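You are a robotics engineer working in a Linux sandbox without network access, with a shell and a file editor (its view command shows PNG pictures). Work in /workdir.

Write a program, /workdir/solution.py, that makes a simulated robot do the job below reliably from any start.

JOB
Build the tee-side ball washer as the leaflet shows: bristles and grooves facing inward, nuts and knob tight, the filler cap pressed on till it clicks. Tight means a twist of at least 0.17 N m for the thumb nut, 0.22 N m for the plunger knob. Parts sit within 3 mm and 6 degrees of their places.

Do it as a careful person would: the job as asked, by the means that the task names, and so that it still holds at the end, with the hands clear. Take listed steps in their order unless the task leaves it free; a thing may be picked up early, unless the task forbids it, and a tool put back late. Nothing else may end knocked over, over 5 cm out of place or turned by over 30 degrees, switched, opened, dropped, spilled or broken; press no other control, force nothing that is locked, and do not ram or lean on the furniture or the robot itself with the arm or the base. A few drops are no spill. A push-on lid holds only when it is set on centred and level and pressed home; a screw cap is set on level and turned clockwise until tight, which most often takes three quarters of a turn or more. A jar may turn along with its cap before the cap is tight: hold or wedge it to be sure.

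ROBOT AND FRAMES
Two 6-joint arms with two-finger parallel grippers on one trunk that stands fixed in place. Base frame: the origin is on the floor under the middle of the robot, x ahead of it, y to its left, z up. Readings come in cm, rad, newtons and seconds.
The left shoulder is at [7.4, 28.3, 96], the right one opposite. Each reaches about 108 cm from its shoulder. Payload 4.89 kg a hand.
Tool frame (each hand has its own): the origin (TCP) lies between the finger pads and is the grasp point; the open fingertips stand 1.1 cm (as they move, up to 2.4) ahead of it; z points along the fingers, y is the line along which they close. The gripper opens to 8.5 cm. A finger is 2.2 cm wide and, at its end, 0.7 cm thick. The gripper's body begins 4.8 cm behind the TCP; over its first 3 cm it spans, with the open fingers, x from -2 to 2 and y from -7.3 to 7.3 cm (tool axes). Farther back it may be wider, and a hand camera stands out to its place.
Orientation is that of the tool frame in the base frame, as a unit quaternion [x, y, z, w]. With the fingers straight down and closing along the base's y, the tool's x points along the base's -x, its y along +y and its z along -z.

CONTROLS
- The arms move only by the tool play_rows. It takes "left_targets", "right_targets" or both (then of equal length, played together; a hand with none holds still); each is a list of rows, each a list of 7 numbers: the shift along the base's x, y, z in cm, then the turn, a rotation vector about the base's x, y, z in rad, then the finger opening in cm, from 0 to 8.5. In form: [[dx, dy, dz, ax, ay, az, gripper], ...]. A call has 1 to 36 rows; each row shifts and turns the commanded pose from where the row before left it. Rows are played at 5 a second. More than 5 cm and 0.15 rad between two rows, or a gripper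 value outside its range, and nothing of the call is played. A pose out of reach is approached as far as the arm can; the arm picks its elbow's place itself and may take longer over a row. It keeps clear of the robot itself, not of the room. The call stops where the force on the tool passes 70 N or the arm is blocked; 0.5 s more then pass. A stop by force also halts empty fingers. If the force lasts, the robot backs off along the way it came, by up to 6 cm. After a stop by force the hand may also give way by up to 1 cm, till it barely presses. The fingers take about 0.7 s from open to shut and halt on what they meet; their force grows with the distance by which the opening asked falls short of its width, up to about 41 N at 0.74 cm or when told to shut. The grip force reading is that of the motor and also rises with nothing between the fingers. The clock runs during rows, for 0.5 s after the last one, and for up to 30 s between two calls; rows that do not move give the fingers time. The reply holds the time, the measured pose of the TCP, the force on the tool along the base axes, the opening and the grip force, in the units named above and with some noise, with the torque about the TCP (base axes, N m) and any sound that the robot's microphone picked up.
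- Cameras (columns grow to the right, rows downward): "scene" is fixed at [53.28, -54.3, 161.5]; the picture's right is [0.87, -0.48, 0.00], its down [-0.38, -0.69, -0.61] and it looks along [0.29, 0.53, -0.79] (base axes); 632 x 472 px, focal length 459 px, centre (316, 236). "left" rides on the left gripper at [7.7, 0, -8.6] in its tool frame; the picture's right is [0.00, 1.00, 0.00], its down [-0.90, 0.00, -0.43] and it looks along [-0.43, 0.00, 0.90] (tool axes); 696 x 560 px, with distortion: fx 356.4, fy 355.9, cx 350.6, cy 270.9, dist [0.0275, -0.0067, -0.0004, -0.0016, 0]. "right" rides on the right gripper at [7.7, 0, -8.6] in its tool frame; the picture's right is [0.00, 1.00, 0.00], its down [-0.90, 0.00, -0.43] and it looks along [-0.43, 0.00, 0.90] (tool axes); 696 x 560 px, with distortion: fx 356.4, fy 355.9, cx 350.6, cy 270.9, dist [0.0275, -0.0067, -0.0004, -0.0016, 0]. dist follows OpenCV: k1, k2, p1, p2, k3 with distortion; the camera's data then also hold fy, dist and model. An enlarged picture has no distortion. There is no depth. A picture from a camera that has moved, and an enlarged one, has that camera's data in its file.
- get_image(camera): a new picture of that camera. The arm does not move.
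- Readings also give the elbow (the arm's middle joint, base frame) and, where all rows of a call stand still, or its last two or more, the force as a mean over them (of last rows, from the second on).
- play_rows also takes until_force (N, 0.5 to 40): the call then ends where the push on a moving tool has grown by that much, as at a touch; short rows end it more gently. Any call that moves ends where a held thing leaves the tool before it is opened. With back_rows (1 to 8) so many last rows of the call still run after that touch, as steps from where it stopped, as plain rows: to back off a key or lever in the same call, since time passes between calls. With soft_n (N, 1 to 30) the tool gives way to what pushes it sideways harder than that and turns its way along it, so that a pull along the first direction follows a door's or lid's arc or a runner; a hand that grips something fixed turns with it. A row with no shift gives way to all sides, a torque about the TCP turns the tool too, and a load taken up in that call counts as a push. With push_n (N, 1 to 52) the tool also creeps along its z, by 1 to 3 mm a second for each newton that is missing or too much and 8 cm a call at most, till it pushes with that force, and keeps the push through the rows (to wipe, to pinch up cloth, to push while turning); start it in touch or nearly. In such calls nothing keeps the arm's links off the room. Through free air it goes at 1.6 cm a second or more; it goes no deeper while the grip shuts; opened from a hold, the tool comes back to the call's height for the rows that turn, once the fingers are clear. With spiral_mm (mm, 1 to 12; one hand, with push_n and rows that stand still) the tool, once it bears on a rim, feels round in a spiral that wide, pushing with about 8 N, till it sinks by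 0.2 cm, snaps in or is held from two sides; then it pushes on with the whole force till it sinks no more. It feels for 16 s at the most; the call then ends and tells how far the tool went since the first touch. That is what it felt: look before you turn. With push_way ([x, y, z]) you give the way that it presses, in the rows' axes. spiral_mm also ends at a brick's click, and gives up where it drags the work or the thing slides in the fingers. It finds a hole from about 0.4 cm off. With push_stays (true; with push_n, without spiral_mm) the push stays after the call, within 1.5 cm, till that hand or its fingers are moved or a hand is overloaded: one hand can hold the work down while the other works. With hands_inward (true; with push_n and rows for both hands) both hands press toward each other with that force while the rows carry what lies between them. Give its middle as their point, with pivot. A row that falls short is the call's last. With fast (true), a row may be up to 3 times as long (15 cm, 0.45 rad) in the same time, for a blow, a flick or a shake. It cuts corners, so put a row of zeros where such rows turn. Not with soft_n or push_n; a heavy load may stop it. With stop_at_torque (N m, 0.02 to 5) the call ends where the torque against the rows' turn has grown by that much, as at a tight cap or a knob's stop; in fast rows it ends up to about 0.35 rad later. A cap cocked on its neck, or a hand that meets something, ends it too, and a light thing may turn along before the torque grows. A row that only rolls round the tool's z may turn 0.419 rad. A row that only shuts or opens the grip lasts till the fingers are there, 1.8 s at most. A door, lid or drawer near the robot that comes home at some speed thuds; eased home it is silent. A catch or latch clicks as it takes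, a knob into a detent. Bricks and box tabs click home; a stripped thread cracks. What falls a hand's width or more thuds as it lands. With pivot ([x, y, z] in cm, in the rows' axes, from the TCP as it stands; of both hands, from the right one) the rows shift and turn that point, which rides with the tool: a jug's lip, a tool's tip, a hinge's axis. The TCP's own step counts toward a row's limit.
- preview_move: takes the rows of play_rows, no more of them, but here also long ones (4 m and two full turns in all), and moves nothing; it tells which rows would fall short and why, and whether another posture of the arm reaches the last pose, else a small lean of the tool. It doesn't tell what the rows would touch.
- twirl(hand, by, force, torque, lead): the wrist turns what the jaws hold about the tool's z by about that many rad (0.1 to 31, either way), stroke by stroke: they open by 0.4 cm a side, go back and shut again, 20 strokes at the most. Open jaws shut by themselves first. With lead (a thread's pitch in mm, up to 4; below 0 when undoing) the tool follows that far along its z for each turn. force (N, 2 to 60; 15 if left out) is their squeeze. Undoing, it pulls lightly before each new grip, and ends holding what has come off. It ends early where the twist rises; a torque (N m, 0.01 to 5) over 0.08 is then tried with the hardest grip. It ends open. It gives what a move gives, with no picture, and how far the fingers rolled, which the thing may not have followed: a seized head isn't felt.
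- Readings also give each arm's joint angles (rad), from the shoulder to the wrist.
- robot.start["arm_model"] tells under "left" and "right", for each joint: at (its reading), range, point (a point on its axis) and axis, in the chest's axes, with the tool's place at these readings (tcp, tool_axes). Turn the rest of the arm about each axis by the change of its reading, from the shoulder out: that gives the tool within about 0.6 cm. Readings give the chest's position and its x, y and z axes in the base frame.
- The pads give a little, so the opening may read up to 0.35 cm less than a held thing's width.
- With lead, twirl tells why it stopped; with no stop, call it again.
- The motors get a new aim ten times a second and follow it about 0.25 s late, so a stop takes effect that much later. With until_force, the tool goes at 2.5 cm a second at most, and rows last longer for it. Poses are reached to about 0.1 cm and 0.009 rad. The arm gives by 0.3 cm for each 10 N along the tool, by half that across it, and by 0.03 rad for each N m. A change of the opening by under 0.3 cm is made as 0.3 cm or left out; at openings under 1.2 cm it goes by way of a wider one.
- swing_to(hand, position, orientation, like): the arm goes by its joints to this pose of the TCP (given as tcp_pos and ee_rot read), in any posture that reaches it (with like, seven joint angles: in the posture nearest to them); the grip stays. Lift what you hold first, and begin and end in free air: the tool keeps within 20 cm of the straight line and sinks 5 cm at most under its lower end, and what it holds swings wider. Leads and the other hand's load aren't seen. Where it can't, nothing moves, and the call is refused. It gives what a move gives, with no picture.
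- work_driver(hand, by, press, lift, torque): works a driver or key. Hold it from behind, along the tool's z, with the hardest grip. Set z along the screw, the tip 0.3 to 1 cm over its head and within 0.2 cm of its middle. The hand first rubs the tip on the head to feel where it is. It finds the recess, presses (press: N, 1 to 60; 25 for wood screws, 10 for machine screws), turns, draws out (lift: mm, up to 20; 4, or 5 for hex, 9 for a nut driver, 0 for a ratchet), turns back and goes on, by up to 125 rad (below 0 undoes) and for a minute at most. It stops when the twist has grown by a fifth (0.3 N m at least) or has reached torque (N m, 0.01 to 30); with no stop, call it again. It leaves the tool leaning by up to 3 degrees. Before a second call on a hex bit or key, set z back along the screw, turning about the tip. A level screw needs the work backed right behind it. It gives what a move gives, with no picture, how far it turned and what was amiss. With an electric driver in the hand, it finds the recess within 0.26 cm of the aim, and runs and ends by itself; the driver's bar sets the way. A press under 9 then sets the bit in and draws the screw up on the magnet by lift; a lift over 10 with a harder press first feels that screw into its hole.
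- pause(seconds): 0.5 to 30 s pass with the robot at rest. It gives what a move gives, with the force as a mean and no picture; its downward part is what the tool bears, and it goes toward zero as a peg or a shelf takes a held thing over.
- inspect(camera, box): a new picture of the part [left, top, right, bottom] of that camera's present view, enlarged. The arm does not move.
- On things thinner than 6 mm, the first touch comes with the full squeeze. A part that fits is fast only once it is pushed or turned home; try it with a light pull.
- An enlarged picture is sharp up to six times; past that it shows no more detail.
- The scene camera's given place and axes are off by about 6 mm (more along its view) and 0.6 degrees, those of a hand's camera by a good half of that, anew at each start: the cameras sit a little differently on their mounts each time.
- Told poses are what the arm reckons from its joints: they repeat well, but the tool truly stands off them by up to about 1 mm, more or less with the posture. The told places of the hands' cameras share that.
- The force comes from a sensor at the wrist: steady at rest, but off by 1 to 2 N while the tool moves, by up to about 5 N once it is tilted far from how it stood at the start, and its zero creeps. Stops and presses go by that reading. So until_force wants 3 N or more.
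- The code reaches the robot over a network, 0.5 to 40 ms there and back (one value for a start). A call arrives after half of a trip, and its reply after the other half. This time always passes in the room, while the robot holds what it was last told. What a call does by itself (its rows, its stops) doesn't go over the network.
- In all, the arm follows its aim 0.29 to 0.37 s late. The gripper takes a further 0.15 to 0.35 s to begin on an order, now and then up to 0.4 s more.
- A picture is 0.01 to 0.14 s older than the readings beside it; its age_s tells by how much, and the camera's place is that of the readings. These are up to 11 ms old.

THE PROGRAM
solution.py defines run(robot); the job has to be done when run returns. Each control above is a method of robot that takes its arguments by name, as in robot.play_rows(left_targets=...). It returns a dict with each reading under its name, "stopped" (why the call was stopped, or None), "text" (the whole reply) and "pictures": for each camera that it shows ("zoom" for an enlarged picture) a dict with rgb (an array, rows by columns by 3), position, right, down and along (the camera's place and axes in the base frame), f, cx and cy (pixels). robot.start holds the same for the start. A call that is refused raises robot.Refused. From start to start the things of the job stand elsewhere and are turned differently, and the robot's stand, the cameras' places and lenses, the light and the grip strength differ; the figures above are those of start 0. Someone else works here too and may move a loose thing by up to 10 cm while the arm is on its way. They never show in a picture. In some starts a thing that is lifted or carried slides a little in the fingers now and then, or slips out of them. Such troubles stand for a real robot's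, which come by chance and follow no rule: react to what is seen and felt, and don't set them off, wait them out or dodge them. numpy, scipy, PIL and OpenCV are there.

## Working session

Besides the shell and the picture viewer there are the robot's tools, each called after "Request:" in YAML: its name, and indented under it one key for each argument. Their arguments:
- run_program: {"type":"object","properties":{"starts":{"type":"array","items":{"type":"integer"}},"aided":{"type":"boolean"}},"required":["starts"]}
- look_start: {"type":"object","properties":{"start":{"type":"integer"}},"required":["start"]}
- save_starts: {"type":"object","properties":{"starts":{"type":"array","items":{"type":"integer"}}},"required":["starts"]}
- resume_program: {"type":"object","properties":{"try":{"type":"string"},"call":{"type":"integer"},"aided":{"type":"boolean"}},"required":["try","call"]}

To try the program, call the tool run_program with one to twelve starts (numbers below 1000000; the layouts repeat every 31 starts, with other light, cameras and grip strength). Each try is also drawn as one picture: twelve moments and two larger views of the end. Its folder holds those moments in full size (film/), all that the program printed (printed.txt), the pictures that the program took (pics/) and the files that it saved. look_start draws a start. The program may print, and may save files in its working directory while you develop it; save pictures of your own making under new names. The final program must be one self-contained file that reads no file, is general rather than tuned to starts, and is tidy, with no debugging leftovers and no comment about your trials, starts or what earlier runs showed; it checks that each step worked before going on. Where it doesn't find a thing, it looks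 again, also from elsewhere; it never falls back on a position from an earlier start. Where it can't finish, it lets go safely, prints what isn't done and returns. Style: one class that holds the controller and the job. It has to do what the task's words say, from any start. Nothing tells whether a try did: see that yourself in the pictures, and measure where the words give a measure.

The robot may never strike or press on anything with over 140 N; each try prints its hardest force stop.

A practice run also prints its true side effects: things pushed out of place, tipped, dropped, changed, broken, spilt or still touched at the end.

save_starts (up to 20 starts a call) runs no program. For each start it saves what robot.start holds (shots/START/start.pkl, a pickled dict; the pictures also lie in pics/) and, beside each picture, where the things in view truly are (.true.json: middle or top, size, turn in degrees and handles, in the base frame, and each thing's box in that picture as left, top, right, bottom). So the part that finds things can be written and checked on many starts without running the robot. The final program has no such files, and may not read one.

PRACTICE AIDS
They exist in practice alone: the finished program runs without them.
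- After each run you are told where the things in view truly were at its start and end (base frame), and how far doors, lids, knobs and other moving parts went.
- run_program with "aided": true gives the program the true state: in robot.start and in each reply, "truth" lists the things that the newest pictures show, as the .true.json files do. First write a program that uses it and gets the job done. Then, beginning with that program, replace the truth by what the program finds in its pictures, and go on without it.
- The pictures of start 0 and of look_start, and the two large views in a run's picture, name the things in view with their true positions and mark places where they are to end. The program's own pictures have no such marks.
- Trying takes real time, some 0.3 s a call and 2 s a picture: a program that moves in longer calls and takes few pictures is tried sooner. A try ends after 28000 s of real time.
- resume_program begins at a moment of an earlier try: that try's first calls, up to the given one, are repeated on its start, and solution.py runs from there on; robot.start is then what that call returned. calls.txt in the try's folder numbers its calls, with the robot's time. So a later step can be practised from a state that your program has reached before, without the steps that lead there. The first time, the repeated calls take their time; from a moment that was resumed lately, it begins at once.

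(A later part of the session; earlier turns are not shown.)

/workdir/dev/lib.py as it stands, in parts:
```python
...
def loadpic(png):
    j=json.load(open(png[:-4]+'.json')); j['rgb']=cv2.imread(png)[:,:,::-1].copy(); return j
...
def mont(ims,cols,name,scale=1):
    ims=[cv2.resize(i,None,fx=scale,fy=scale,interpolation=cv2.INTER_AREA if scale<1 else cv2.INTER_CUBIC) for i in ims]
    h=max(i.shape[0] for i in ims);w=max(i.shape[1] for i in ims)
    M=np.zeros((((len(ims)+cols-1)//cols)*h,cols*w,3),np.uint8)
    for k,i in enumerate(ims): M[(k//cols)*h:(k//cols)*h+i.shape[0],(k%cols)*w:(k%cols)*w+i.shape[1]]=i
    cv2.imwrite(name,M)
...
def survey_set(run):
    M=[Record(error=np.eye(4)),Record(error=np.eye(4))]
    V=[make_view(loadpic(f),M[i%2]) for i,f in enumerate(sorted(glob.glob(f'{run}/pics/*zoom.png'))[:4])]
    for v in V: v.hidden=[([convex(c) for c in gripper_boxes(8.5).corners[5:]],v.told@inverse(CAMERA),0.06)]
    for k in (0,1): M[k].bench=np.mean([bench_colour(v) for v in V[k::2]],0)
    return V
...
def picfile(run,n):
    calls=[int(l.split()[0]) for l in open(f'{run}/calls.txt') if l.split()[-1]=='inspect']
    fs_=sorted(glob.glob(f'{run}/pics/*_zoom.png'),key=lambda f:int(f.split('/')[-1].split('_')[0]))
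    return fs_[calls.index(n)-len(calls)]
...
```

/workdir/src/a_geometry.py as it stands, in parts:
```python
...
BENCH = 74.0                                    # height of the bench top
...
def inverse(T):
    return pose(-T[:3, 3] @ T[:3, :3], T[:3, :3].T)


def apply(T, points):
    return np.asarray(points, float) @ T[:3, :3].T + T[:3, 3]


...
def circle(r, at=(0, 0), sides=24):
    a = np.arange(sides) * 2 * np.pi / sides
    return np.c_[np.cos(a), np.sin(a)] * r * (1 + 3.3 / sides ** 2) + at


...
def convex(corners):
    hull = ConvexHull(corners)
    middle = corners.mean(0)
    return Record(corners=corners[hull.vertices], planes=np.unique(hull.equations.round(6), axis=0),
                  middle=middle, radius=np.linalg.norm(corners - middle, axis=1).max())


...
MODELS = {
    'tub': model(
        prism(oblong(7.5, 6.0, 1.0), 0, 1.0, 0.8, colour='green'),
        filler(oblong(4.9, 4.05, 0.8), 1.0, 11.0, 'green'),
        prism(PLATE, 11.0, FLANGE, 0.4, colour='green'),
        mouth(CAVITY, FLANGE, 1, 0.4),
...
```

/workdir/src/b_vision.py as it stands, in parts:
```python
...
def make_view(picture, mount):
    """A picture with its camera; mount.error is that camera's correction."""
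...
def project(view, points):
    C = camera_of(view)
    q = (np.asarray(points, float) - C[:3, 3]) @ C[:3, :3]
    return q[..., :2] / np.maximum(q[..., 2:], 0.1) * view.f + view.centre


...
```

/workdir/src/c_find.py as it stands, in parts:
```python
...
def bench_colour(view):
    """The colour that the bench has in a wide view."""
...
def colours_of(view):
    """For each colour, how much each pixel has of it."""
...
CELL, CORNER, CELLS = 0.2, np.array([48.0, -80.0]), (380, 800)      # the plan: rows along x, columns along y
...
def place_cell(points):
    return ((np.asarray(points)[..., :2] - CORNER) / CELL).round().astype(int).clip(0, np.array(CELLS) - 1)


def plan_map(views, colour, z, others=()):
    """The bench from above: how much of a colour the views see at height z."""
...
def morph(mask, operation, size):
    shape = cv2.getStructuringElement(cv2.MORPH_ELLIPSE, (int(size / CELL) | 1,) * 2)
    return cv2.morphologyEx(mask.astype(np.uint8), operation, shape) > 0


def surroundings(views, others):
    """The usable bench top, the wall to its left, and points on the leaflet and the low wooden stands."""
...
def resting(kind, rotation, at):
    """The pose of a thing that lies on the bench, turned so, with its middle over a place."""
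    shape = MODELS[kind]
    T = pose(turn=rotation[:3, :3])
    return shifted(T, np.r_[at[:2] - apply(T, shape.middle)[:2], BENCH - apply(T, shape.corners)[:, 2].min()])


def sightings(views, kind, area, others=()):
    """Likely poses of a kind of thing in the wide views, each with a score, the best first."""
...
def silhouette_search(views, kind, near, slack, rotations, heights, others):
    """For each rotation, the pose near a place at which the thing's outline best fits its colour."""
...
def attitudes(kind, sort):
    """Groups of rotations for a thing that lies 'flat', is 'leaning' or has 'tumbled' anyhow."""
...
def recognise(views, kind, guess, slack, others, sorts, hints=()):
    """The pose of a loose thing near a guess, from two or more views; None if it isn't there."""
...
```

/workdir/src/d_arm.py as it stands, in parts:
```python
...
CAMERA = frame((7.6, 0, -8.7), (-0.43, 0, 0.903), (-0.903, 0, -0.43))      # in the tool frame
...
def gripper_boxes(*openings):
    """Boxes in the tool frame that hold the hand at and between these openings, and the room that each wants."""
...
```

```bash
cd /workdir && cat > dev/w1.py <<'E'
from lib import *
run='/workdir/runs/034_start1044'
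def wide(run,n):
    M=[Record(error=np.eye(4)),Record(error=np.eye(4))]
    V=[make_view(loadpic(picfile(run,k)),M[i%2]) for i,k in enumerate((n+1,n+2,n+4,n+5))]
    for v in V: v.hidden=[([convex(c) for c in gripper_boxes(8.5).corners[5:]],v.told@inverse(CAMERA),0.06)]
    for k in (0,1): M[k].bench=np.mean([bench_colour(v) for v in V[k::2]],0)
    return V
if __name__=='__main__':
    ims=[]
    for n in (1,423,447,471):
        V=wide(run,n)
        b=surroundings(V,[])
        area=morph(b.top,cv2.MORPH_ERODE,1.0)
        c=place_cell((97.9,-19.4))
        print(n,'in area',area[tuple(c)],b.top[tuple(c)])
        print([(round(s,2),T[:2,3].round(1).tolist()) for s,T in sightings(V,'nut',area)])
        print(' any',[(round(s,2),T[:2,3].round(1).tolist()) for s,T in sightings(V,'nut',np.ones(CELLS,bool))])
        im=np.dstack([plan_map(V,'white',BENCH)*255,plan_map(V,'gold',BENCH+1.2)*255,b.top*90]).astype(np.uint8).copy()
        cv2.circle(im,(int(c[1]),int(c[0])),12,(255,255,255),1)
        ims.append(im[::-1,::-1])
    mont(ims,2,'/tmp/m.png')
E
cd dev && python w1.py
```

```text
1 in area True True
[(0.76, [85.6, -25.8]), (0.75, [79.2, -24.0]), (0.52, [98.0, -19.2]), (0.44, [61.8, -31.2]), (0.25, [81.0, 35.2]), (0.24, [81.8, 43.4]), (0.2, [84.0, 29.4]), (0.2, [79.8, 33.8])]
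 any [(0.76, [85.6, -25.8]), (0.75, [79.2, -24.0]), (0.52, [98.0, -19.2]), (0.44, [61.8, -31.2]), (0.25, [81.0, 35.2]), (0.24, [81.8, 43.4]), (0.22, [123.8, -3.2]), (0.2, [84.0, 29.4])]
423 in area True True
[(0.5, [98.0, -19.2]), (0.23, [78.4, 3.4]), (0.23, [73.0, 6.0]), (0.22, [78.6, 14.4]), (0.21, [73.2, 17.2]), (0.2, [84.4, 16.2]), (0.18, [74.8, 5.2]), (0.18, [73.4, 9.4])]
 any [(0.5, [98.0, -19.2]), (0.23, [78.4, 3.4]), (0.23, [73.0, 6.0]), (0.22, [78.6, 14.4]), (0.21, [73.2, 17.2]), (0.2, [84.4, 16.2]), (0.18, [74.8, 5.2]), (0.18, [73.4, 9.4])]
447 in area True True
[(0.55, [98.0, -19.4]), (0.22, [73.0, 9.2]), (0.21, [70.0, 2.8]), (0.2, [70.2, 13.6]), (0.2, [75.6, 11.0]), (0.18, [74.4, 1.4]), (0.16, [71.6, 1.8]), (0.16, [81.6, 13.0])]
 any [(0.55, [98.0, -19.4]), (0.22, [73.0, 9.2]), (0.21, [70.0, 2.8]), (0.2, [70.2, 13.6]), (0.2, [75.6, 11.0]), (0.19, [112.0, -5.2]), (0.18, [74.4, 1.4]), (0.16, [71.6, 1.8])]
471 in area True True
[(0.53, [98.0, -19.2]), (0.21, [71.8, 14.8]), (0.21, [77.2, 12.0]), (0.19, [73.2, 9.0]), (0.19, [71.8, 4.2]), (0.18, [77.0, 1.4]), (0.17, [83.2, 14.0]), (0.16, [71.6, -6.0])]
 any [(0.53, [98.0, -19.2]), (0.21, [71.8, 14.8]), (0.21, [77.2, 12.0]), (0.19, [73.2, 9.0]), (0.19, [71.8, 4.2]), (0.19, [123.8, -10.4]), (0.18, [77.0, 1.4]), (0.18, [123.8, -3.4])]
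```

```bash
cd /workdir && sed -n 415,500p runs/034_start1044/calls.txt | awk '{printf "%s:%s ",$1,substr($4,1,1)}'; echo; cat > dev/w2.py <<'E'
from lib import *
run='/workdir/runs/034_start1044'
calls=[int(l.split()[0]) for l in open(f'{run}/calls.txt') if l.split()[-1]=='inspect']
ims=[]
for n in [c for c in calls if 395<=c<=496]:
    p=loadpic(picfile(run,n)); im=p['rgb'][:,:,::-1].copy()
    im=cv2.resize(im,(260,208),interpolation=cv2.INTER_AREA); cv2.putText(im,str(n),(3,16),0,.6,(0,255,255),2); ims.append(im)
mont(ims,7,'/tmp/m.png'); print(len(ims))
E
cd dev && python w2.py
```

```text
415:t 416:p 417:i 418:p 419:t 420:p 421:i 422:p 423:p 424:i 425:i 426:p 427:i 428:i 429:p 430:p 431:i 432:p 433:i 434:p 435:i 436:p 437:i 438:p 439:i 440:p 441:p 442:i 443:p 444:i 445:p 446:i 447:p 448:i 449:i 450:p 451:i 452:i 453:p 454:p 455:i 456:p 457:i 458:p 459:i 460:p 461:i 462:p 463:i 464:p 465:p 466:i 467:p 468:i 469:p 470:i 471:p 472:i 473:i 474:p 475:i 476:i 477:p 478:i 479:i 480:p 481:i 482:i 483:p 484:p 485:p 486:i 487:i 488:p 489:i 490:i 491:p 492:p 493:i 494:p 495:i 496:p 497:i 498:i 499:p 500:i 
45
```

View /tmp/m.png

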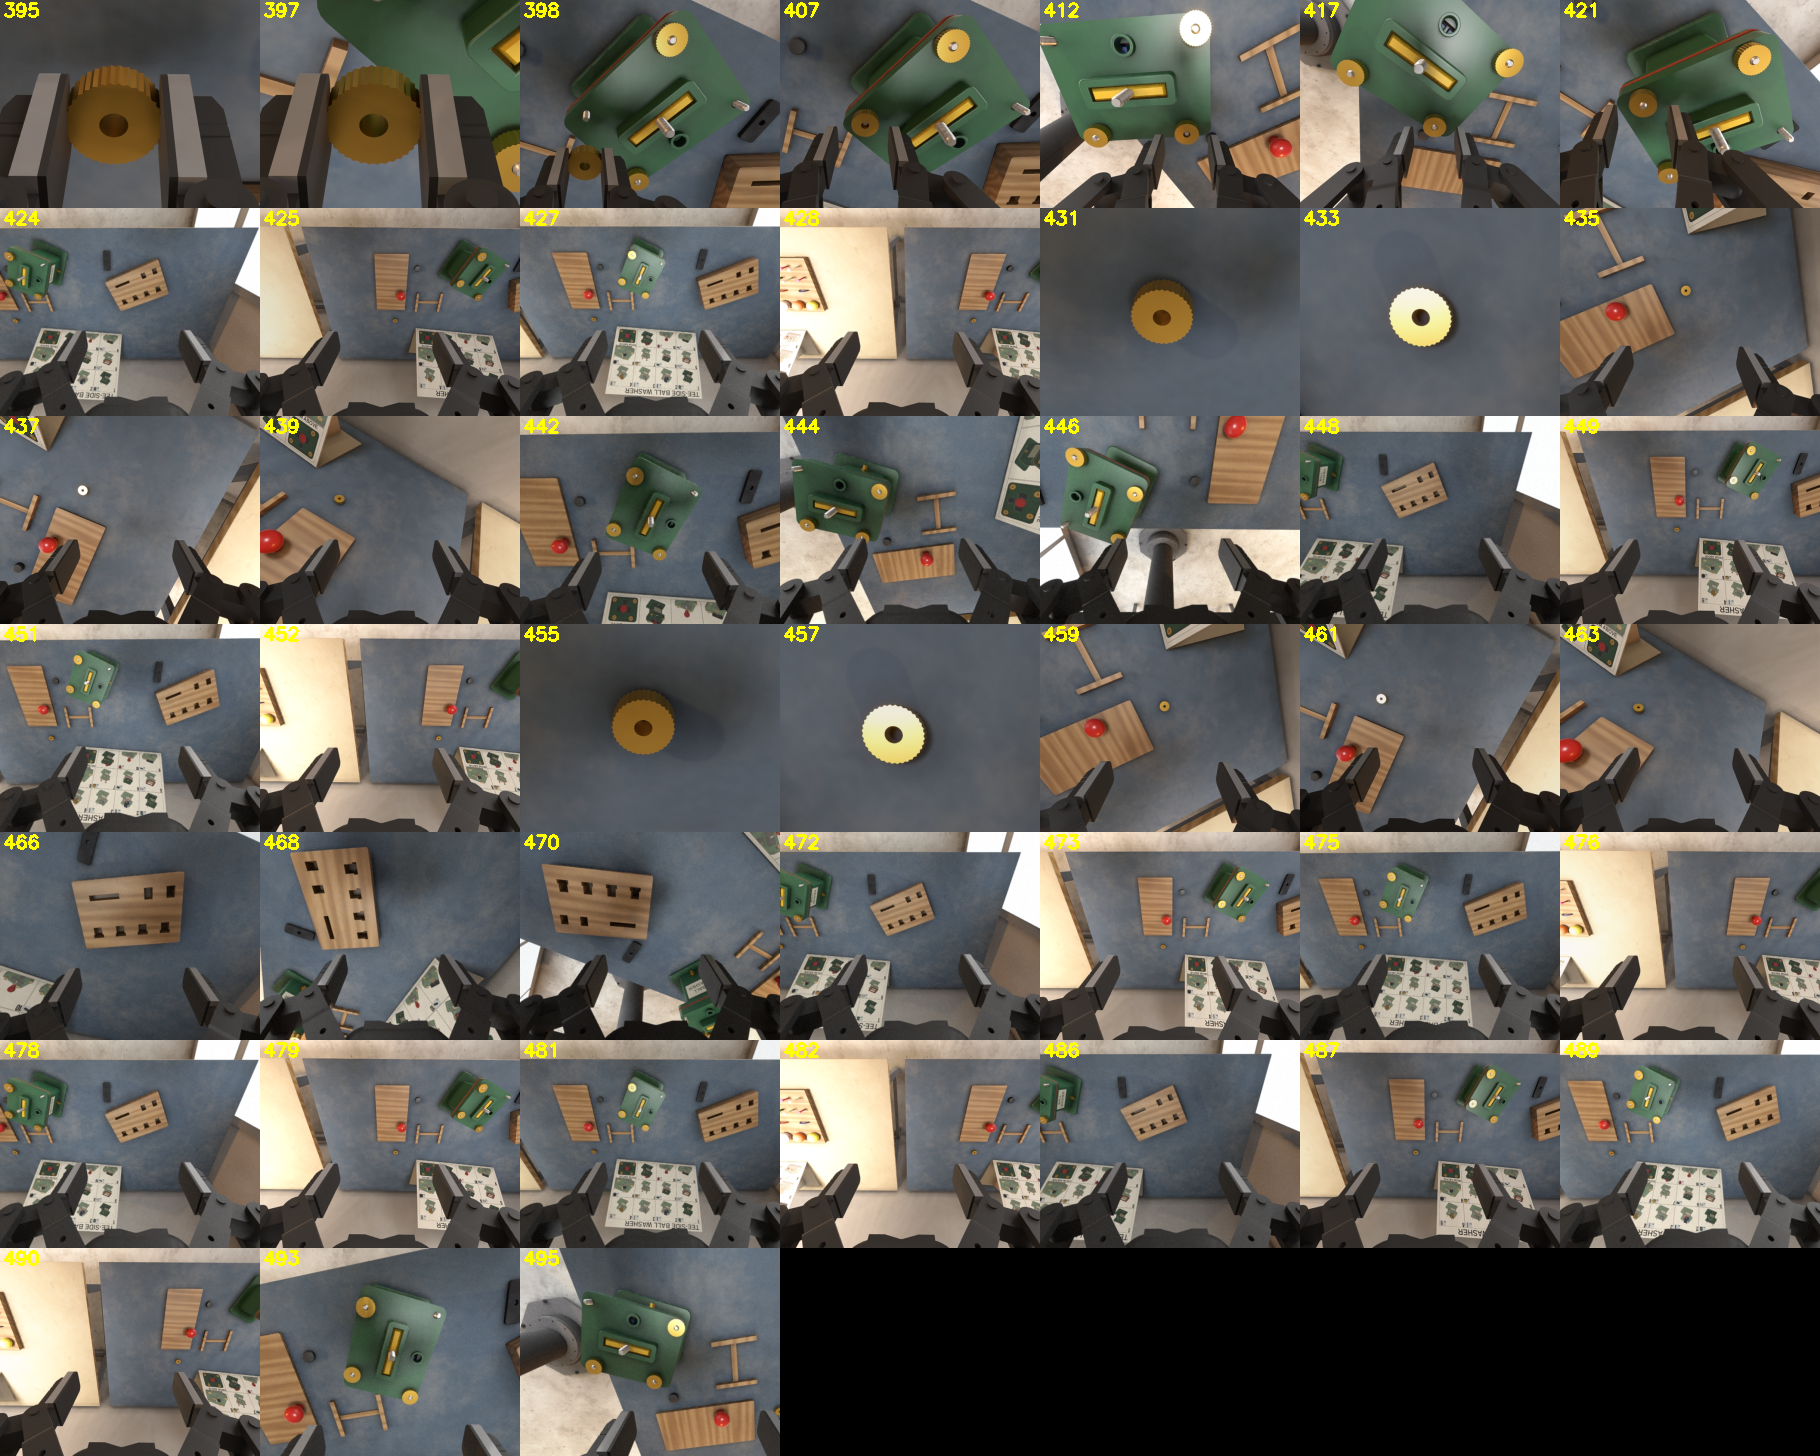

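```bash
cd /workdir && cat > dev/w3.py <<'E'
from w1 import *
V=wide(run,423)
mount=V[1].mount; print(mount.bench)
def close(n):
    v=make_view(loadpic(picfile(run,n)),mount); v.hidden=[([convex(c) for c in gripper_boxes(8.5).corners[5:]],v.told@inverse(CAMERA),0.06)]; return v
ims=[]
for pair in ((431,433),(455,457)):
    C=[close(n) for n in pair]
    T=resting('nut',np.eye(4),np.array([98.0,-19.2]))
    near=apply(T,MODELS['nut'].middle)
    for rot in attitudes('nut','flat'):
        print([(round(s,2),U[:3,3].round(2)) for s,U in silhouette_search(C,'nut',near,1.6,rot,np.arange(74.6,76,.25),[])[:2]])
    print(fs(recognise(C,'nut',T,1.6,[],('flat','leaning'),[T])))
    for v in C:
        c=colours_of(v); uv=project(v,near).astype(int)
        print(v.levels[0][uv[1]+45,uv[0]],v.levels[0][uv[1],uv[0]+45],v.levels[0][uv[1]-45,uv[0]])
        ims+= [v.levels[0].astype(np.uint8)[:,:,::-1], np.dstack([c['white']*255,c['gold']*255,np.maximum(c['red'],c['wood']*.5)*255]).astype(np.uint8)]
mont(ims,4,'/tmp/m.png',.6)
E
cd dev && python w3.py
```

```text
[ 91.947  95.836 100.938]
[(0.59, array([ 97.66, -19.66,  75.05]))]
[(0.69, array([ 97.27, -20.25,  75.85])), (0.68, array([ 97.15, -20.16,  75.85]))]
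None
[159. 115.  44.] [153. 110.  43.] [74. 50. 17.]
[164. 156. 108.] [248. 244. 196.] [248. 244. 231.]
[(0.61, array([ 97.77, -19.66,  74.8 ]))]
[(0.69, array([ 97.38, -20.25,  75.6 ])), (0.68, array([ 97.27, -20.16,  75.6 ]))]
None
[142. 102.  38.] [133.  94.  34.] [67. 45. 10.]
[237. 231. 149.] [238. 235. 185.] [237. 234. 218.]
```

View /tmp/m.png

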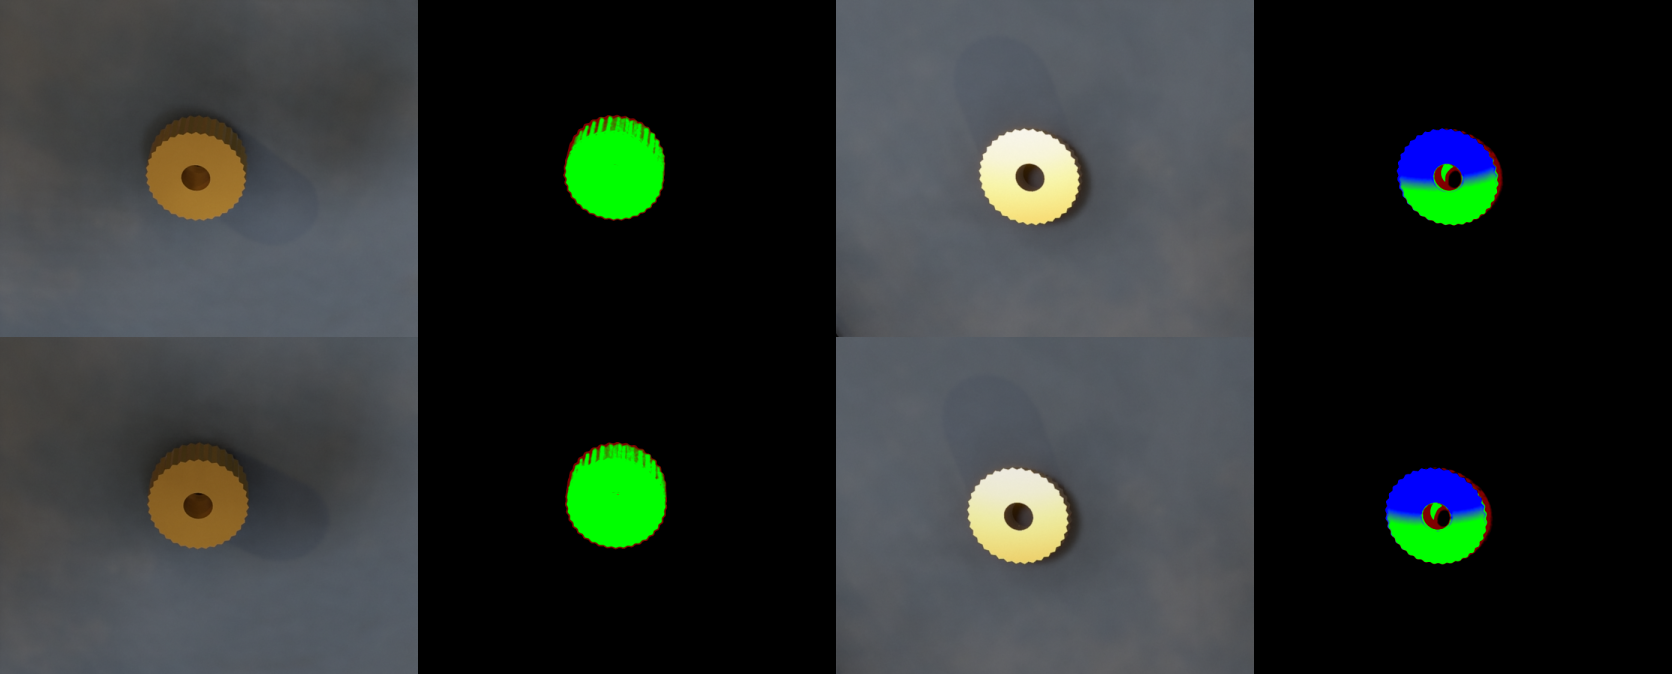

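```bash
cd /workdir && cat > dev/w4.py <<'E'
from lib import *
rows=[]
for run in sorted(glob.glob('/workdir/runs/03[1-4]_*')):
    fs_=sorted(glob.glob(f'{run}/pics/*_zoom.png'),key=lambda f:int(f.split('/')[-1].split('_')[0]))
    V=survey_set(run)
    top=[np.percentile(np.concatenate([v.levels[0].reshape(-1,3) for v in V[k::2]]),99.9,axis=0) for k in (0,1)]
    print(run[-13:],[ (V[k].mount.bench.round().astype(int).tolist(), top[k].astype(int).tolist()) for k in (0,1)])
E
cd dev && python w4.py
```

```text
031_start1014 [([75, 85, 94], [244, 246, 247]), ([74, 81, 85], [239, 237, 235])]
031_start1015 [([83, 92, 104], [233, 232, 236]), ([93, 101, 109], [255, 255, 245])]
031_start1018 [([62, 68, 77], [212, 210, 220]), ([83, 89, 94], [247, 232, 214])]
031_start1022 [([80, 92, 99], [210, 215, 214]), ([100, 108, 110], [255, 255, 243])]
032_start1011 [([85, 101, 114], [252, 255, 255]), ([94, 104, 112], [252, 252, 247])]
032_start1020 [([79, 85, 87], [225, 224, 220]), ([72, 87, 92], [220, 229, 217])]
032_start1023 [([76, 84, 90], [252, 255, 254]), ([74, 86, 93], [231, 227, 201])]
032_start1024 [([73, 80, 87], [239, 240, 240]), ([69, 77, 85], [216, 200, 178])]
032_start1025 [([58, 65, 72], [209, 213, 215]), ([55, 59, 66], [196, 186, 184])]
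032_start1026 [([77, 76, 77], [243, 224, 216]), ([78, 89, 96], [243, 250, 204])]
032_start1027 [([62, 70, 75], [214, 223, 229]), ([60, 62, 64], [214, 202, 163])]
032_start1028 [([98, 103, 108], [248, 227, 221]), ([82, 87, 88], [228, 215, 201])]
032_start1029 [([74, 86, 97], [254, 255, 255]), ([74, 79, 85], [240, 234, 233])]
032_start1030 [([81, 90, 95], [235, 236, 232]), ([93, 102, 108], [255, 255, 255])]
032_start1031 [([101, 107, 113], [255, 244, 234]), ([87, 97, 100], [247, 240, 223])]
032_start1032 [([85, 93, 101], [248, 241, 234]), ([90, 97, 102], [252, 242, 231])]
033_start1033 [([65, 78, 87], [204, 209, 206]), ([84, 97, 105], [252, 255, 249])]
033_start1034 [([89, 100, 106], [255, 246, 237]), ([85, 97, 106], [254, 255, 252])]
033_start1035 [([78, 86, 91], [255, 247, 240]), ([78, 80, 83], [242, 224, 206])]
033_start1036 [([82, 93, 99], [255, 255, 255]), ([84, 94, 101], [255, 255, 254])]
033_start1037 [([75, 89, 97], [255, 255, 255]), ([83, 91, 98], [255, 255, 255])]
033_start1038 [([81, 85, 86], [254, 252, 243]), ([80, 82, 86], [255, 242, 202])]
033_start1039 [([93, 105, 115], [255, 255, 255]), ([85, 94, 103], [245, 247, 247])]
033_start1040 [([61, 68, 72], [215, 215, 215]), ([70, 75, 79], [236, 219, 183])]
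033_start1041 [([70, 78, 80], [229, 232, 230]), ([73, 79, 81], [218, 222, 183])]
033_start1043 [([69, 77, 88], [255, 255, 255]), ([69, 76, 85], [237, 232, 227])]
033_start1055 [([93, 104, 112], [255, 255, 255]), ([93, 100, 108], [255, 255, 255])]
033_start1062 [([86, 98, 111], [225, 225, 228]), ([96, 109, 115], [255, 255, 255])]
034_start1042 [([71, 83, 90], [255, 255, 255]), ([86, 82, 79], [255, 241, 214])]
034_start1044 [([86, 93, 100], [247, 251, 252]), ([96, 101, 106], [255, 255, 253])]
034_start1045 [([56, 63, 70], [215, 215, 219]), ([71, 79, 86], [254, 255, 255])]
034_start1046 [([92, 97, 104], [255, 255, 255]), ([74, 81, 88], [224, 220, 214])]
034_start1047 [([78, 91, 102], [240, 238, 236]), ([79, 89, 94], [222, 223, 216])]
034_start1048 [([70, 79, 90], [255, 243, 251]), ([70, 80, 92], [212, 206, 205])]
034_start1049 [([86, 95, 99], [255, 255, 252]), ([70, 75, 80], [229, 213, 206])]
034_start1050 [([80, 91, 101], [253, 255, 255]), ([86, 98, 110], [233, 235, 242])]
034_start1051 [([50, 55, 58], [168, 170, 170]), ([70, 75, 76], [228, 216, 186])]
034_start1052 [([93, 103, 112], [244, 243, 232]), ([88, 97, 104], [242, 243, 239])]
034_start1053 [([83, 111, 129], [253, 255, 255]), ([105, 112, 114], [255, 250, 247])]
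034_start1054 [([79, 88, 96], [255, 255, 255]), ([77, 82, 88], [235, 209, 177])]
```

```bash
cd /workdir && sed -n 1527,1812p solution.py
```

```text
    # ------------------------------------------------------------ taking and setting down

    def grip_holds(self, hand):
        return -0.6 < self.read(hand, 'opening') - hand.held.hold.width < 0.3

    def take(self, thing, pick):
        """Looks once more from just above a thing, grips it and lifts it."""
        hand, shape, name = pick.hand, MODELS[thing.kind], PARTS[thing.kind].name
        top = apply(thing.pose, shape.corners)[:, 2].max()
        back = np.clip(top - pick.tool[2, 3] + 3.5, 3.5, 6.0)
        self.failed.append(pick.tool)
        self.travel(hand, shifted(pick.tool, -back * pick.tool[:3, 2]), pick.opening)
        view = self.look(hand, apply(thing.pose, shape.middle), shape.radius + 1.0)
        seen = fit([view], thing.kind, thing.pose, (0.15, 0.15, 0.02, 0.015, 0.015, 0.04), FINE, self.others(thing))
        if seen.found < 0.55:
            raise RuntimeError(f'the {name} is not where it was')
        goal, thing.pose = seen.pose @ inverse(thing.pose) @ pick.tool, seen.pose
        near = shifted(goal, -1.0 * goal[:3, 2])
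        self.move(hand, line(self.tool(hand), near, 0.5) + line(near, goal, 0.35) + [goal], until_force=7)
        self.aim(hand, goal)
        self.move(hand, [], 0)
        thing.in_hand = thing.as_taken = gripped(thing.kind, inverse(self.tool(hand)) @ thing.pose, pick.hold)
        thing.hold, thing.state, hand.held = pick.hold, 'held', thing
        if not self.grip_holds(hand):
            self.let_go(hand, 'loose', pick.opening - pick.hold.width)
            raise RuntimeError(f'the fingers have no good hold of the {name}')
        self.move(hand, line(self.tool(hand), shifted(self.tool(hand), Z * pick.rise), 1.0))
        self.failed.pop()

    def aim(self, hand, goal, point=(0, 0, 0), within=0.055):
        """Brings a point of the tool frame to its place as closely as the arm can."""
        for _ in range(3):
            T = self.tool(hand)
            off = apply(goal, point) - apply(T, point)
            if np.linalg.norm(turn_between(T, goal)) > 0.012:
                self.move(hand, line(T, goal) + [goal])
            elif abs(off).max() > within:
                self.move(hand, [shifted(T, off)] * 2)
            else:
                break

    def measure_load(self, hand):
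        """Finds how the held thing sits between the pads, where it may have slid down or tipped."""
        thing, T = hand.held, self.tool(hand)
        shape, start = MODELS[thing.kind], T @ thing.as_taken
        view = self.look(hand, apply(start, shape.middle), shape.radius + 1.2)
        view.hidden.pop()
        pivot, firm = apply(start, thing.hold.at), (0.15, 0.1, 0.01, 0.005, 0.004 * shape.radius, 0.015)
        guesses = [(start, firm, FINE), (T @ thing.in_hand, firm, FINE)]
        for slide in np.arange(0, min(3.1, 0.5 + 0.5 * shape.radius), 0.3):
            for tip in (0, -0.2, 0.2):
                guesses.append((shifted(turned(start, T[:3, 1] * tip, pivot), -Z * slide),
                                (0.2, 0.1, 0.15, 0.005, 0.1 if tip or shape.radius < 5 else 0.03, 0.015),
                                (0.6, 0.4) + FINE if tip else FINE))
        results = [fit([view], thing.kind, *guess, self.others(), T[:3, :3], pivot) for guess in guesses]
        most = max(result.count for result in results)

        def merit(result):
            aside = np.linalg.norm((apply(result.pose, shape.middle) - apply(start, shape.middle))[:2])
            tipped_by = np.linalg.norm(turn_between(start, result.pose))
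            return (result.found * min(1, result.count / (0.6 * most + 0.1)) - 3 * result.gap
                    - 0.5 * min(aside, 0.4) - 0.5 * min(tipped_by, 0.1) + 0.08 * (result is results[0]))

        best = max(results, key=merit)
        if best.found < 0.45 or not self.grip_holds(hand):
            raise RuntimeError(f'the {PARTS[thing.kind].name} does not sit well in the hand')
        thing.in_hand = inverse(T) @ best.pose

    def let_go(self, hand, state, margin, back=3.0):
        """Opens the fingers a little and draws them off the thing."""
        thing, T = hand.held, self.tool(hand)
        thing.pose, thing.state, hand.held = T @ thing.in_hand, state, None
        self.play(hand, [], thing.hold.width + margin)
        self.move(hand, line(self.tool(hand), shifted(self.tool(hand), -back * T[:3, 2]), 1.0))

    def free_spots(self, thing, keep_free=None):
        """Clear places on the bench within easy reach, each with a cost, the best first."""
        radius, taken = np.hypot(*np.sort(MODELS[thing.kind].half)[1:]), np.zeros(CELLS, bool)
        taken[tuple(place_cell(self.cloud([thing])).T)] = True
        if keep_free is not None:
            taken |= keep_free
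        room, inside = (CELL * cv2.distanceTransform(mask.astype(np.uint8), cv2.DIST_L2, 5)
                        for mask in (~taken, self.bench.top))
        cells = np.argwhere((room > radius + 1.2) & (inside > radius + 3))
        cells = cells[(cells % 8 == 0).all(1)]
        places, where = cell_place(cells), tuple(cells.T)
        cost = 0.4 * (radius + 5 - room[where]).clip(0) + 0.3 * (radius + 7 - inside[where]).clip(0)
        cost += 0.3 * (radius + 17 - np.linalg.norm(places - self.tub.pose[:2, 3], axis=1)).clip(0)
        cost += 0.06 * np.linalg.norm(places - thing.pose[:2, 3], axis=1)
        far = [np.linalg.norm(self.tub.pose[:2, 3] - hand.base[:2]) for hand in self.hands]
        workers = [hand for hand, distance in zip(self.hands, far) if distance <= max(81, min(far))]
        cost += np.min([np.linalg.norm(places - hand.base[:2], axis=1) - 85 for hand in workers], 0).clip(0)
        spots = []
        for k in np.argsort(cost):
            if len(spots) < 40 and all(np.linalg.norm(places[k] - place) > 4 for place, _ in spots):
                spots.append((places[k], cost[k]))
        return spots

    def set_down(self, hand, keep_free=None):
        """Sets the held thing down on a clear place, upright if the grip allows it."""
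        thing = hand.held
        thing.pose = self.tool(hand) @ thing.in_hand
        way = parking(hand, thing.kind, thing.in_hand, thing.hold, thing.pose, self.free_spots(thing, keep_free),
                      self.cloud())
        if way is None:
            raise RuntimeError(f'there is no place to set the {PARTS[thing.kind].name} down')
        goal = shifted(way.rest, Z * way.lift) @ inverse(thing.in_hand)
        self.travel(hand, shifted(goal, Z * 3.0))
        with suppress(RuntimeError):
            self.measure_load(hand)
        height = apply(self.tool(hand) @ thing.in_hand, MODELS[thing.kind].corners)[:, 2].min() - BENCH
        self.sink(hand, min(3.0, height), 3, 0.15)
        self.let_go(hand, 'loose', 1.2, 4.0)
        thing.pose = way.rest

    def bring_near(self, thing, keep_free=None):
        """Moves a thing to where it is easier to take, and turns it nearer to upright."""
        spots, rest = self.free_spots(thing, keep_free), self.cloud([thing])
        pick = picks(self.hands, thing, self.cloud(), rest, self.failed, lambda hand, in_hand, grasp, budget:
                     parking(hand, thing.kind, in_hand, grasp.hold, thing.pose, spots, rest, budget))
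        if pick is None:
            return self.drag(thing)
        self.take(thing, pick)
        self.measure_load(pick.hand)
        self.set_down(pick.hand, keep_free)

    def drag(self, thing):
        """Draws a thing that no grip can get at into the open."""
        plan = dragging(self.hands, thing, self.cloud([thing]), morph(self.bench.top, cv2.MORPH_ERODE, 14.0))
        if plan is None or thing.state == 'racked':
            raise RuntimeError(f'neither hand can take the {PARTS[thing.kind].name}')
        hand, back = plan.hand, -4 * plan.tool[:3, 2]
        self.travel(hand, shifted(plan.tool, back), 0)
        self.move(hand, line(self.tool(hand), shifted(plan.tool, Z * 0.6), 0.5), until_force=7)
        self.sink(hand, 0.9, 4)
        start = self.tool(hand)
        self.play(hand, line(start, shifted(start, plan.way), 0.4), push_n=7, push_way=[0, 0, -1])
        thing.pose, thing.state = shifted(thing.pose, (self.tool(hand) - start)[:3, 3] * (1, 1, 0)), 'astray'
        self.move(hand, line(self.tool(hand), shifted(self.tool(hand), back + Z), 1.0))

    # ------------------------------------------------------------ the tub

    def best_stand(self):
        """The best place for the tub within the arms' reach, and the loose things in its way."""
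        here, best = self.tub.pose[:2, 3], None
        loose = [thing for thing in self.things if thing.state in ('loose', 'astray')]
        fixed = tuple(place_cell(self.cloud([self.tub, *loose])).T)
        cells = [tuple(place_cell(apply(thing.pose, MODELS[thing.kind].cloud)).T) for thing in loose]
        top = morph(self.bench.top, cv2.MORPH_ERODE, 3.0)
        for place in [here, *(np.array((x, y)) for x in np.arange(66, 88, 1.5) for y in np.arange(-12, 28, 1.5))]:
            far = [max(0.0, np.linalg.norm(place - hand.base[:2]) - 80) for hand in self.hands]
            cost = 3 * far[0] + min(1.5 * far[1], 7.0)
            if place is not here:
                cost += 2.5 + 0.08 * np.linalg.norm(place - here)
            if (far[0] > 1 and place is not here) or (best and cost > best.cost):
                continue
            in_way = []
            if place is not here:
                swept = footprint(self.tub.pose, place, 1.5)
                if swept[fixed].any() or (swept & ~top).any():
                    continue
                swept = footprint(self.tub.pose, place, 3.5)
                in_way = [thing for thing, where in zip(loose, cells) if swept[where].any()]
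                cost += 1.5 * len(in_way) + swept[fixed].any()
            if best is None or cost < best.cost:
                best = Record(place=place, in_way=in_way, cost=cost)
        return best

    def draw_tub(self, place):
        """Pinches a wall of the tub, takes most of its weight and draws it over the bench."""
        hand, T, way = self.left, self.tub.pose, np.r_[place - self.tub.pose[:2, 3], 0]
        cloud, boxes, options = self.cloud([self.tub]), gripper_boxes(4.6), []
        for side in (1, -1):
            for lean in (0, -10, 10, -20, 20, -28, 28):
                for facing in (1, -1):
                    z = pose(turn=Y * np.radians(lean))[:3, :3] @ -Z
                    G = T @ frame(np.array([0, side * 3.93, FLANGE - 0.8]) - 0.3 * z, z, facing * Y)
                    poses = [G, shifted(G, way), shifted(G, -5 * G[:3, 2])]
                    if all(reaches(hand, P, 0.3) and clearance(hand, P, boxes, cloud)[0] > 1 for P in poses):
                        options.append((abs(lean) / 5 - side * T[:3, 1] @ unit(way) + abs(roll_of(hand, G)) / 4, G))
        if not options:
            raise RuntimeError('the tub is out of reach')
        G = min(options, key=lambda option: option[0])[1]
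        self.travel(hand, shifted(G, -7 * G[:3, 2]), 4.6)
        self.examine(hand)
        G = self.tub.pose @ inverse(T) @ G
        self.move(hand, line(self.tool(hand), G, 0.5), until_force=8)
        self.move(hand, [], 0)
        corners = [shifted(self.tool(hand), shift) for shift in (0 * Z, 0.7 * Z, way + 0.7 * Z, way)]
        stopped = self.play(hand, [P for a, b in zip(corners, corners[1:]) for P in line(a, b, 0.5)], until_force=25)
        self.set_tub(shifted(self.tub.pose, (self.tool(hand)[:3, 3] - G[:3, 3]) * (1, 1, 0)))
        self.play(hand, [], 4.6)
        self.move(hand, line(self.tool(hand), shifted(self.tool(hand), -6 * G[:3, 2]), 1.0))
        self.calibrate(hand)
        if stopped:
            raise RuntimeError('the tub did not slide freely')

    def fitted(self, kind):
        return next((thing for thing in self.things if thing.kind == kind and thing.state == 'fitted'), None)

    def examine(self, hand):
        """A picture of the washer's top; its place is brought up to date from the tub or, later, the cover."""
        view = self.look(hand, apply(self.tub.pose, Z * FLANGE), 10.0)
        lead = self.fitted('cover') if self.covered else self.tub
        seen = fit([view], lead.kind, lead.pose, (0.3, 0.3, 0.04, 0.002, 0.002, 0.03), (0.4,) + FINE,
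                   self.others(lead))
        if seen.found < 0.55:
            raise RuntimeError('the tub is not where it was')
        T = seen.pose @ inverse(lead.pose) @ self.tub.pose
        top = apply(T, Z * (FLANGE + 2 * self.covered))
        self.set_tub(level(top[0], top[1], BENCH, yaw_of(T)))
        return view

    def bring_tub_near(self):
        for _ in range(8):
            stand = self.best_stand()
            if np.linalg.norm(stand.place - self.tub.pose[:2, 3]) < 1.0:
                return
            if stand.in_way:
                thing = stand.in_way[0]
                if self.locate(thing):
                    self.bring_near(thing, footprint(self.tub.pose, stand.place, 6.0))
                else:
                    self.forget(thing)
                    self.take_stock(self.wide_views())
            else:
                self.draw_tub(stand.place)

    # ------------------------------------------------------------ fitting

    def fetch(self, kind, seat):
        """Takes a part in a grip with which it can be put on its seat; tells with which hand."""
        for _ in range(6):
            thing = self.find(kind)
            if thing.state == 'fitted':
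                raise RuntimeError(f'the {PARTS[kind].name} is on a seat already')
            rest = self.cloud([thing])
            pick = picks(self.hands, thing, self.cloud(), rest, self.failed, lambda hand, in_hand, grasp, budget:
                         None if PARTS[kind].round and grasp.aside else
                         placing(hand, kind, in_hand, grasp.hold, self.tub.pose @ seat, rest, budget))
            if pick:
                self.take(thing, pick)
                return pick.hand
            self.bring_near(thing)
        raise RuntimeError(f'no grip is found for the {PARTS[kind].name}')

    def seated(self, view, thing):
        """The pose of a part that is down on its seat, where it has some play; None if it doesn't show."""
        seen = fit([view], thing.kind, self.tub.pose @ thing.seat, (0.1, 0.1, 1e-3, 1e-4, 1e-4, 0.05), FINE,
                   self.others(thing))
        return seen.pose if seen.found > 0.6 else None

    def seat_in(self, view, kind, seat):
        """Where a seat truly is, given the play of the part that carries it."""
        T, base = self.tub.pose @ seat, self.fitted(PARTS[kind].base)
        seen = None if base is None else self.seated(view, base)
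        if seen is not None:
            carried = seen @ inverse(base.seat) @ seat
            T = shifted(T, (carried - T)[:3, 3].clip(-0.2, 0.2) * (1, 1, 0))
        return T

    def line_up(self, hand, seat):
        """Brings the held part over its seat; tells its pose when seated and the height at which to let go."""
        thing, part = hand.held, PARTS[hand.held.kind]
        rise = part.entry - seat[2, 3]

        def plan(T):
            way = placing(hand, thing.kind, thing.in_hand, thing.hold, T, self.cloud(), slack=7)
            if way is None:
                raise RuntimeError(f'the {part.name} cannot be put in as it is held')
            return way

        self.measure_load(hand)
        hover = shifted(plan(self.tub.pose @ seat).seat, Z * (rise + 2.5)) @ inverse(thing.in_hand)
        aside = min(4.5, apply(thing.in_hand, MODELS[thing.kind].corners)[:, 0].max()) * (part.lean < 50)
        top = max(0.0, self.height() - part.entry - 1.0)
        self.travel(hand, drawn_in(hand, shifted(hover, Z * top - aside * unit(hover[:3, 0] * (1, 1, 0)))))
        self.measure_load(hand)
        way = plan(self.seat_in(self.examine(hand), thing.kind, seat))
        thing.seat = seat
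        self.go(hand, shifted(way.seat, Z * (rise + 2.2)) @ inverse(thing.in_hand))
        return way

    def height(self):
        """The height of the washer as it stands."""
        return max(apply(thing.pose, MODELS[thing.kind].corners)[:, 2].max() for thing in self.things
```

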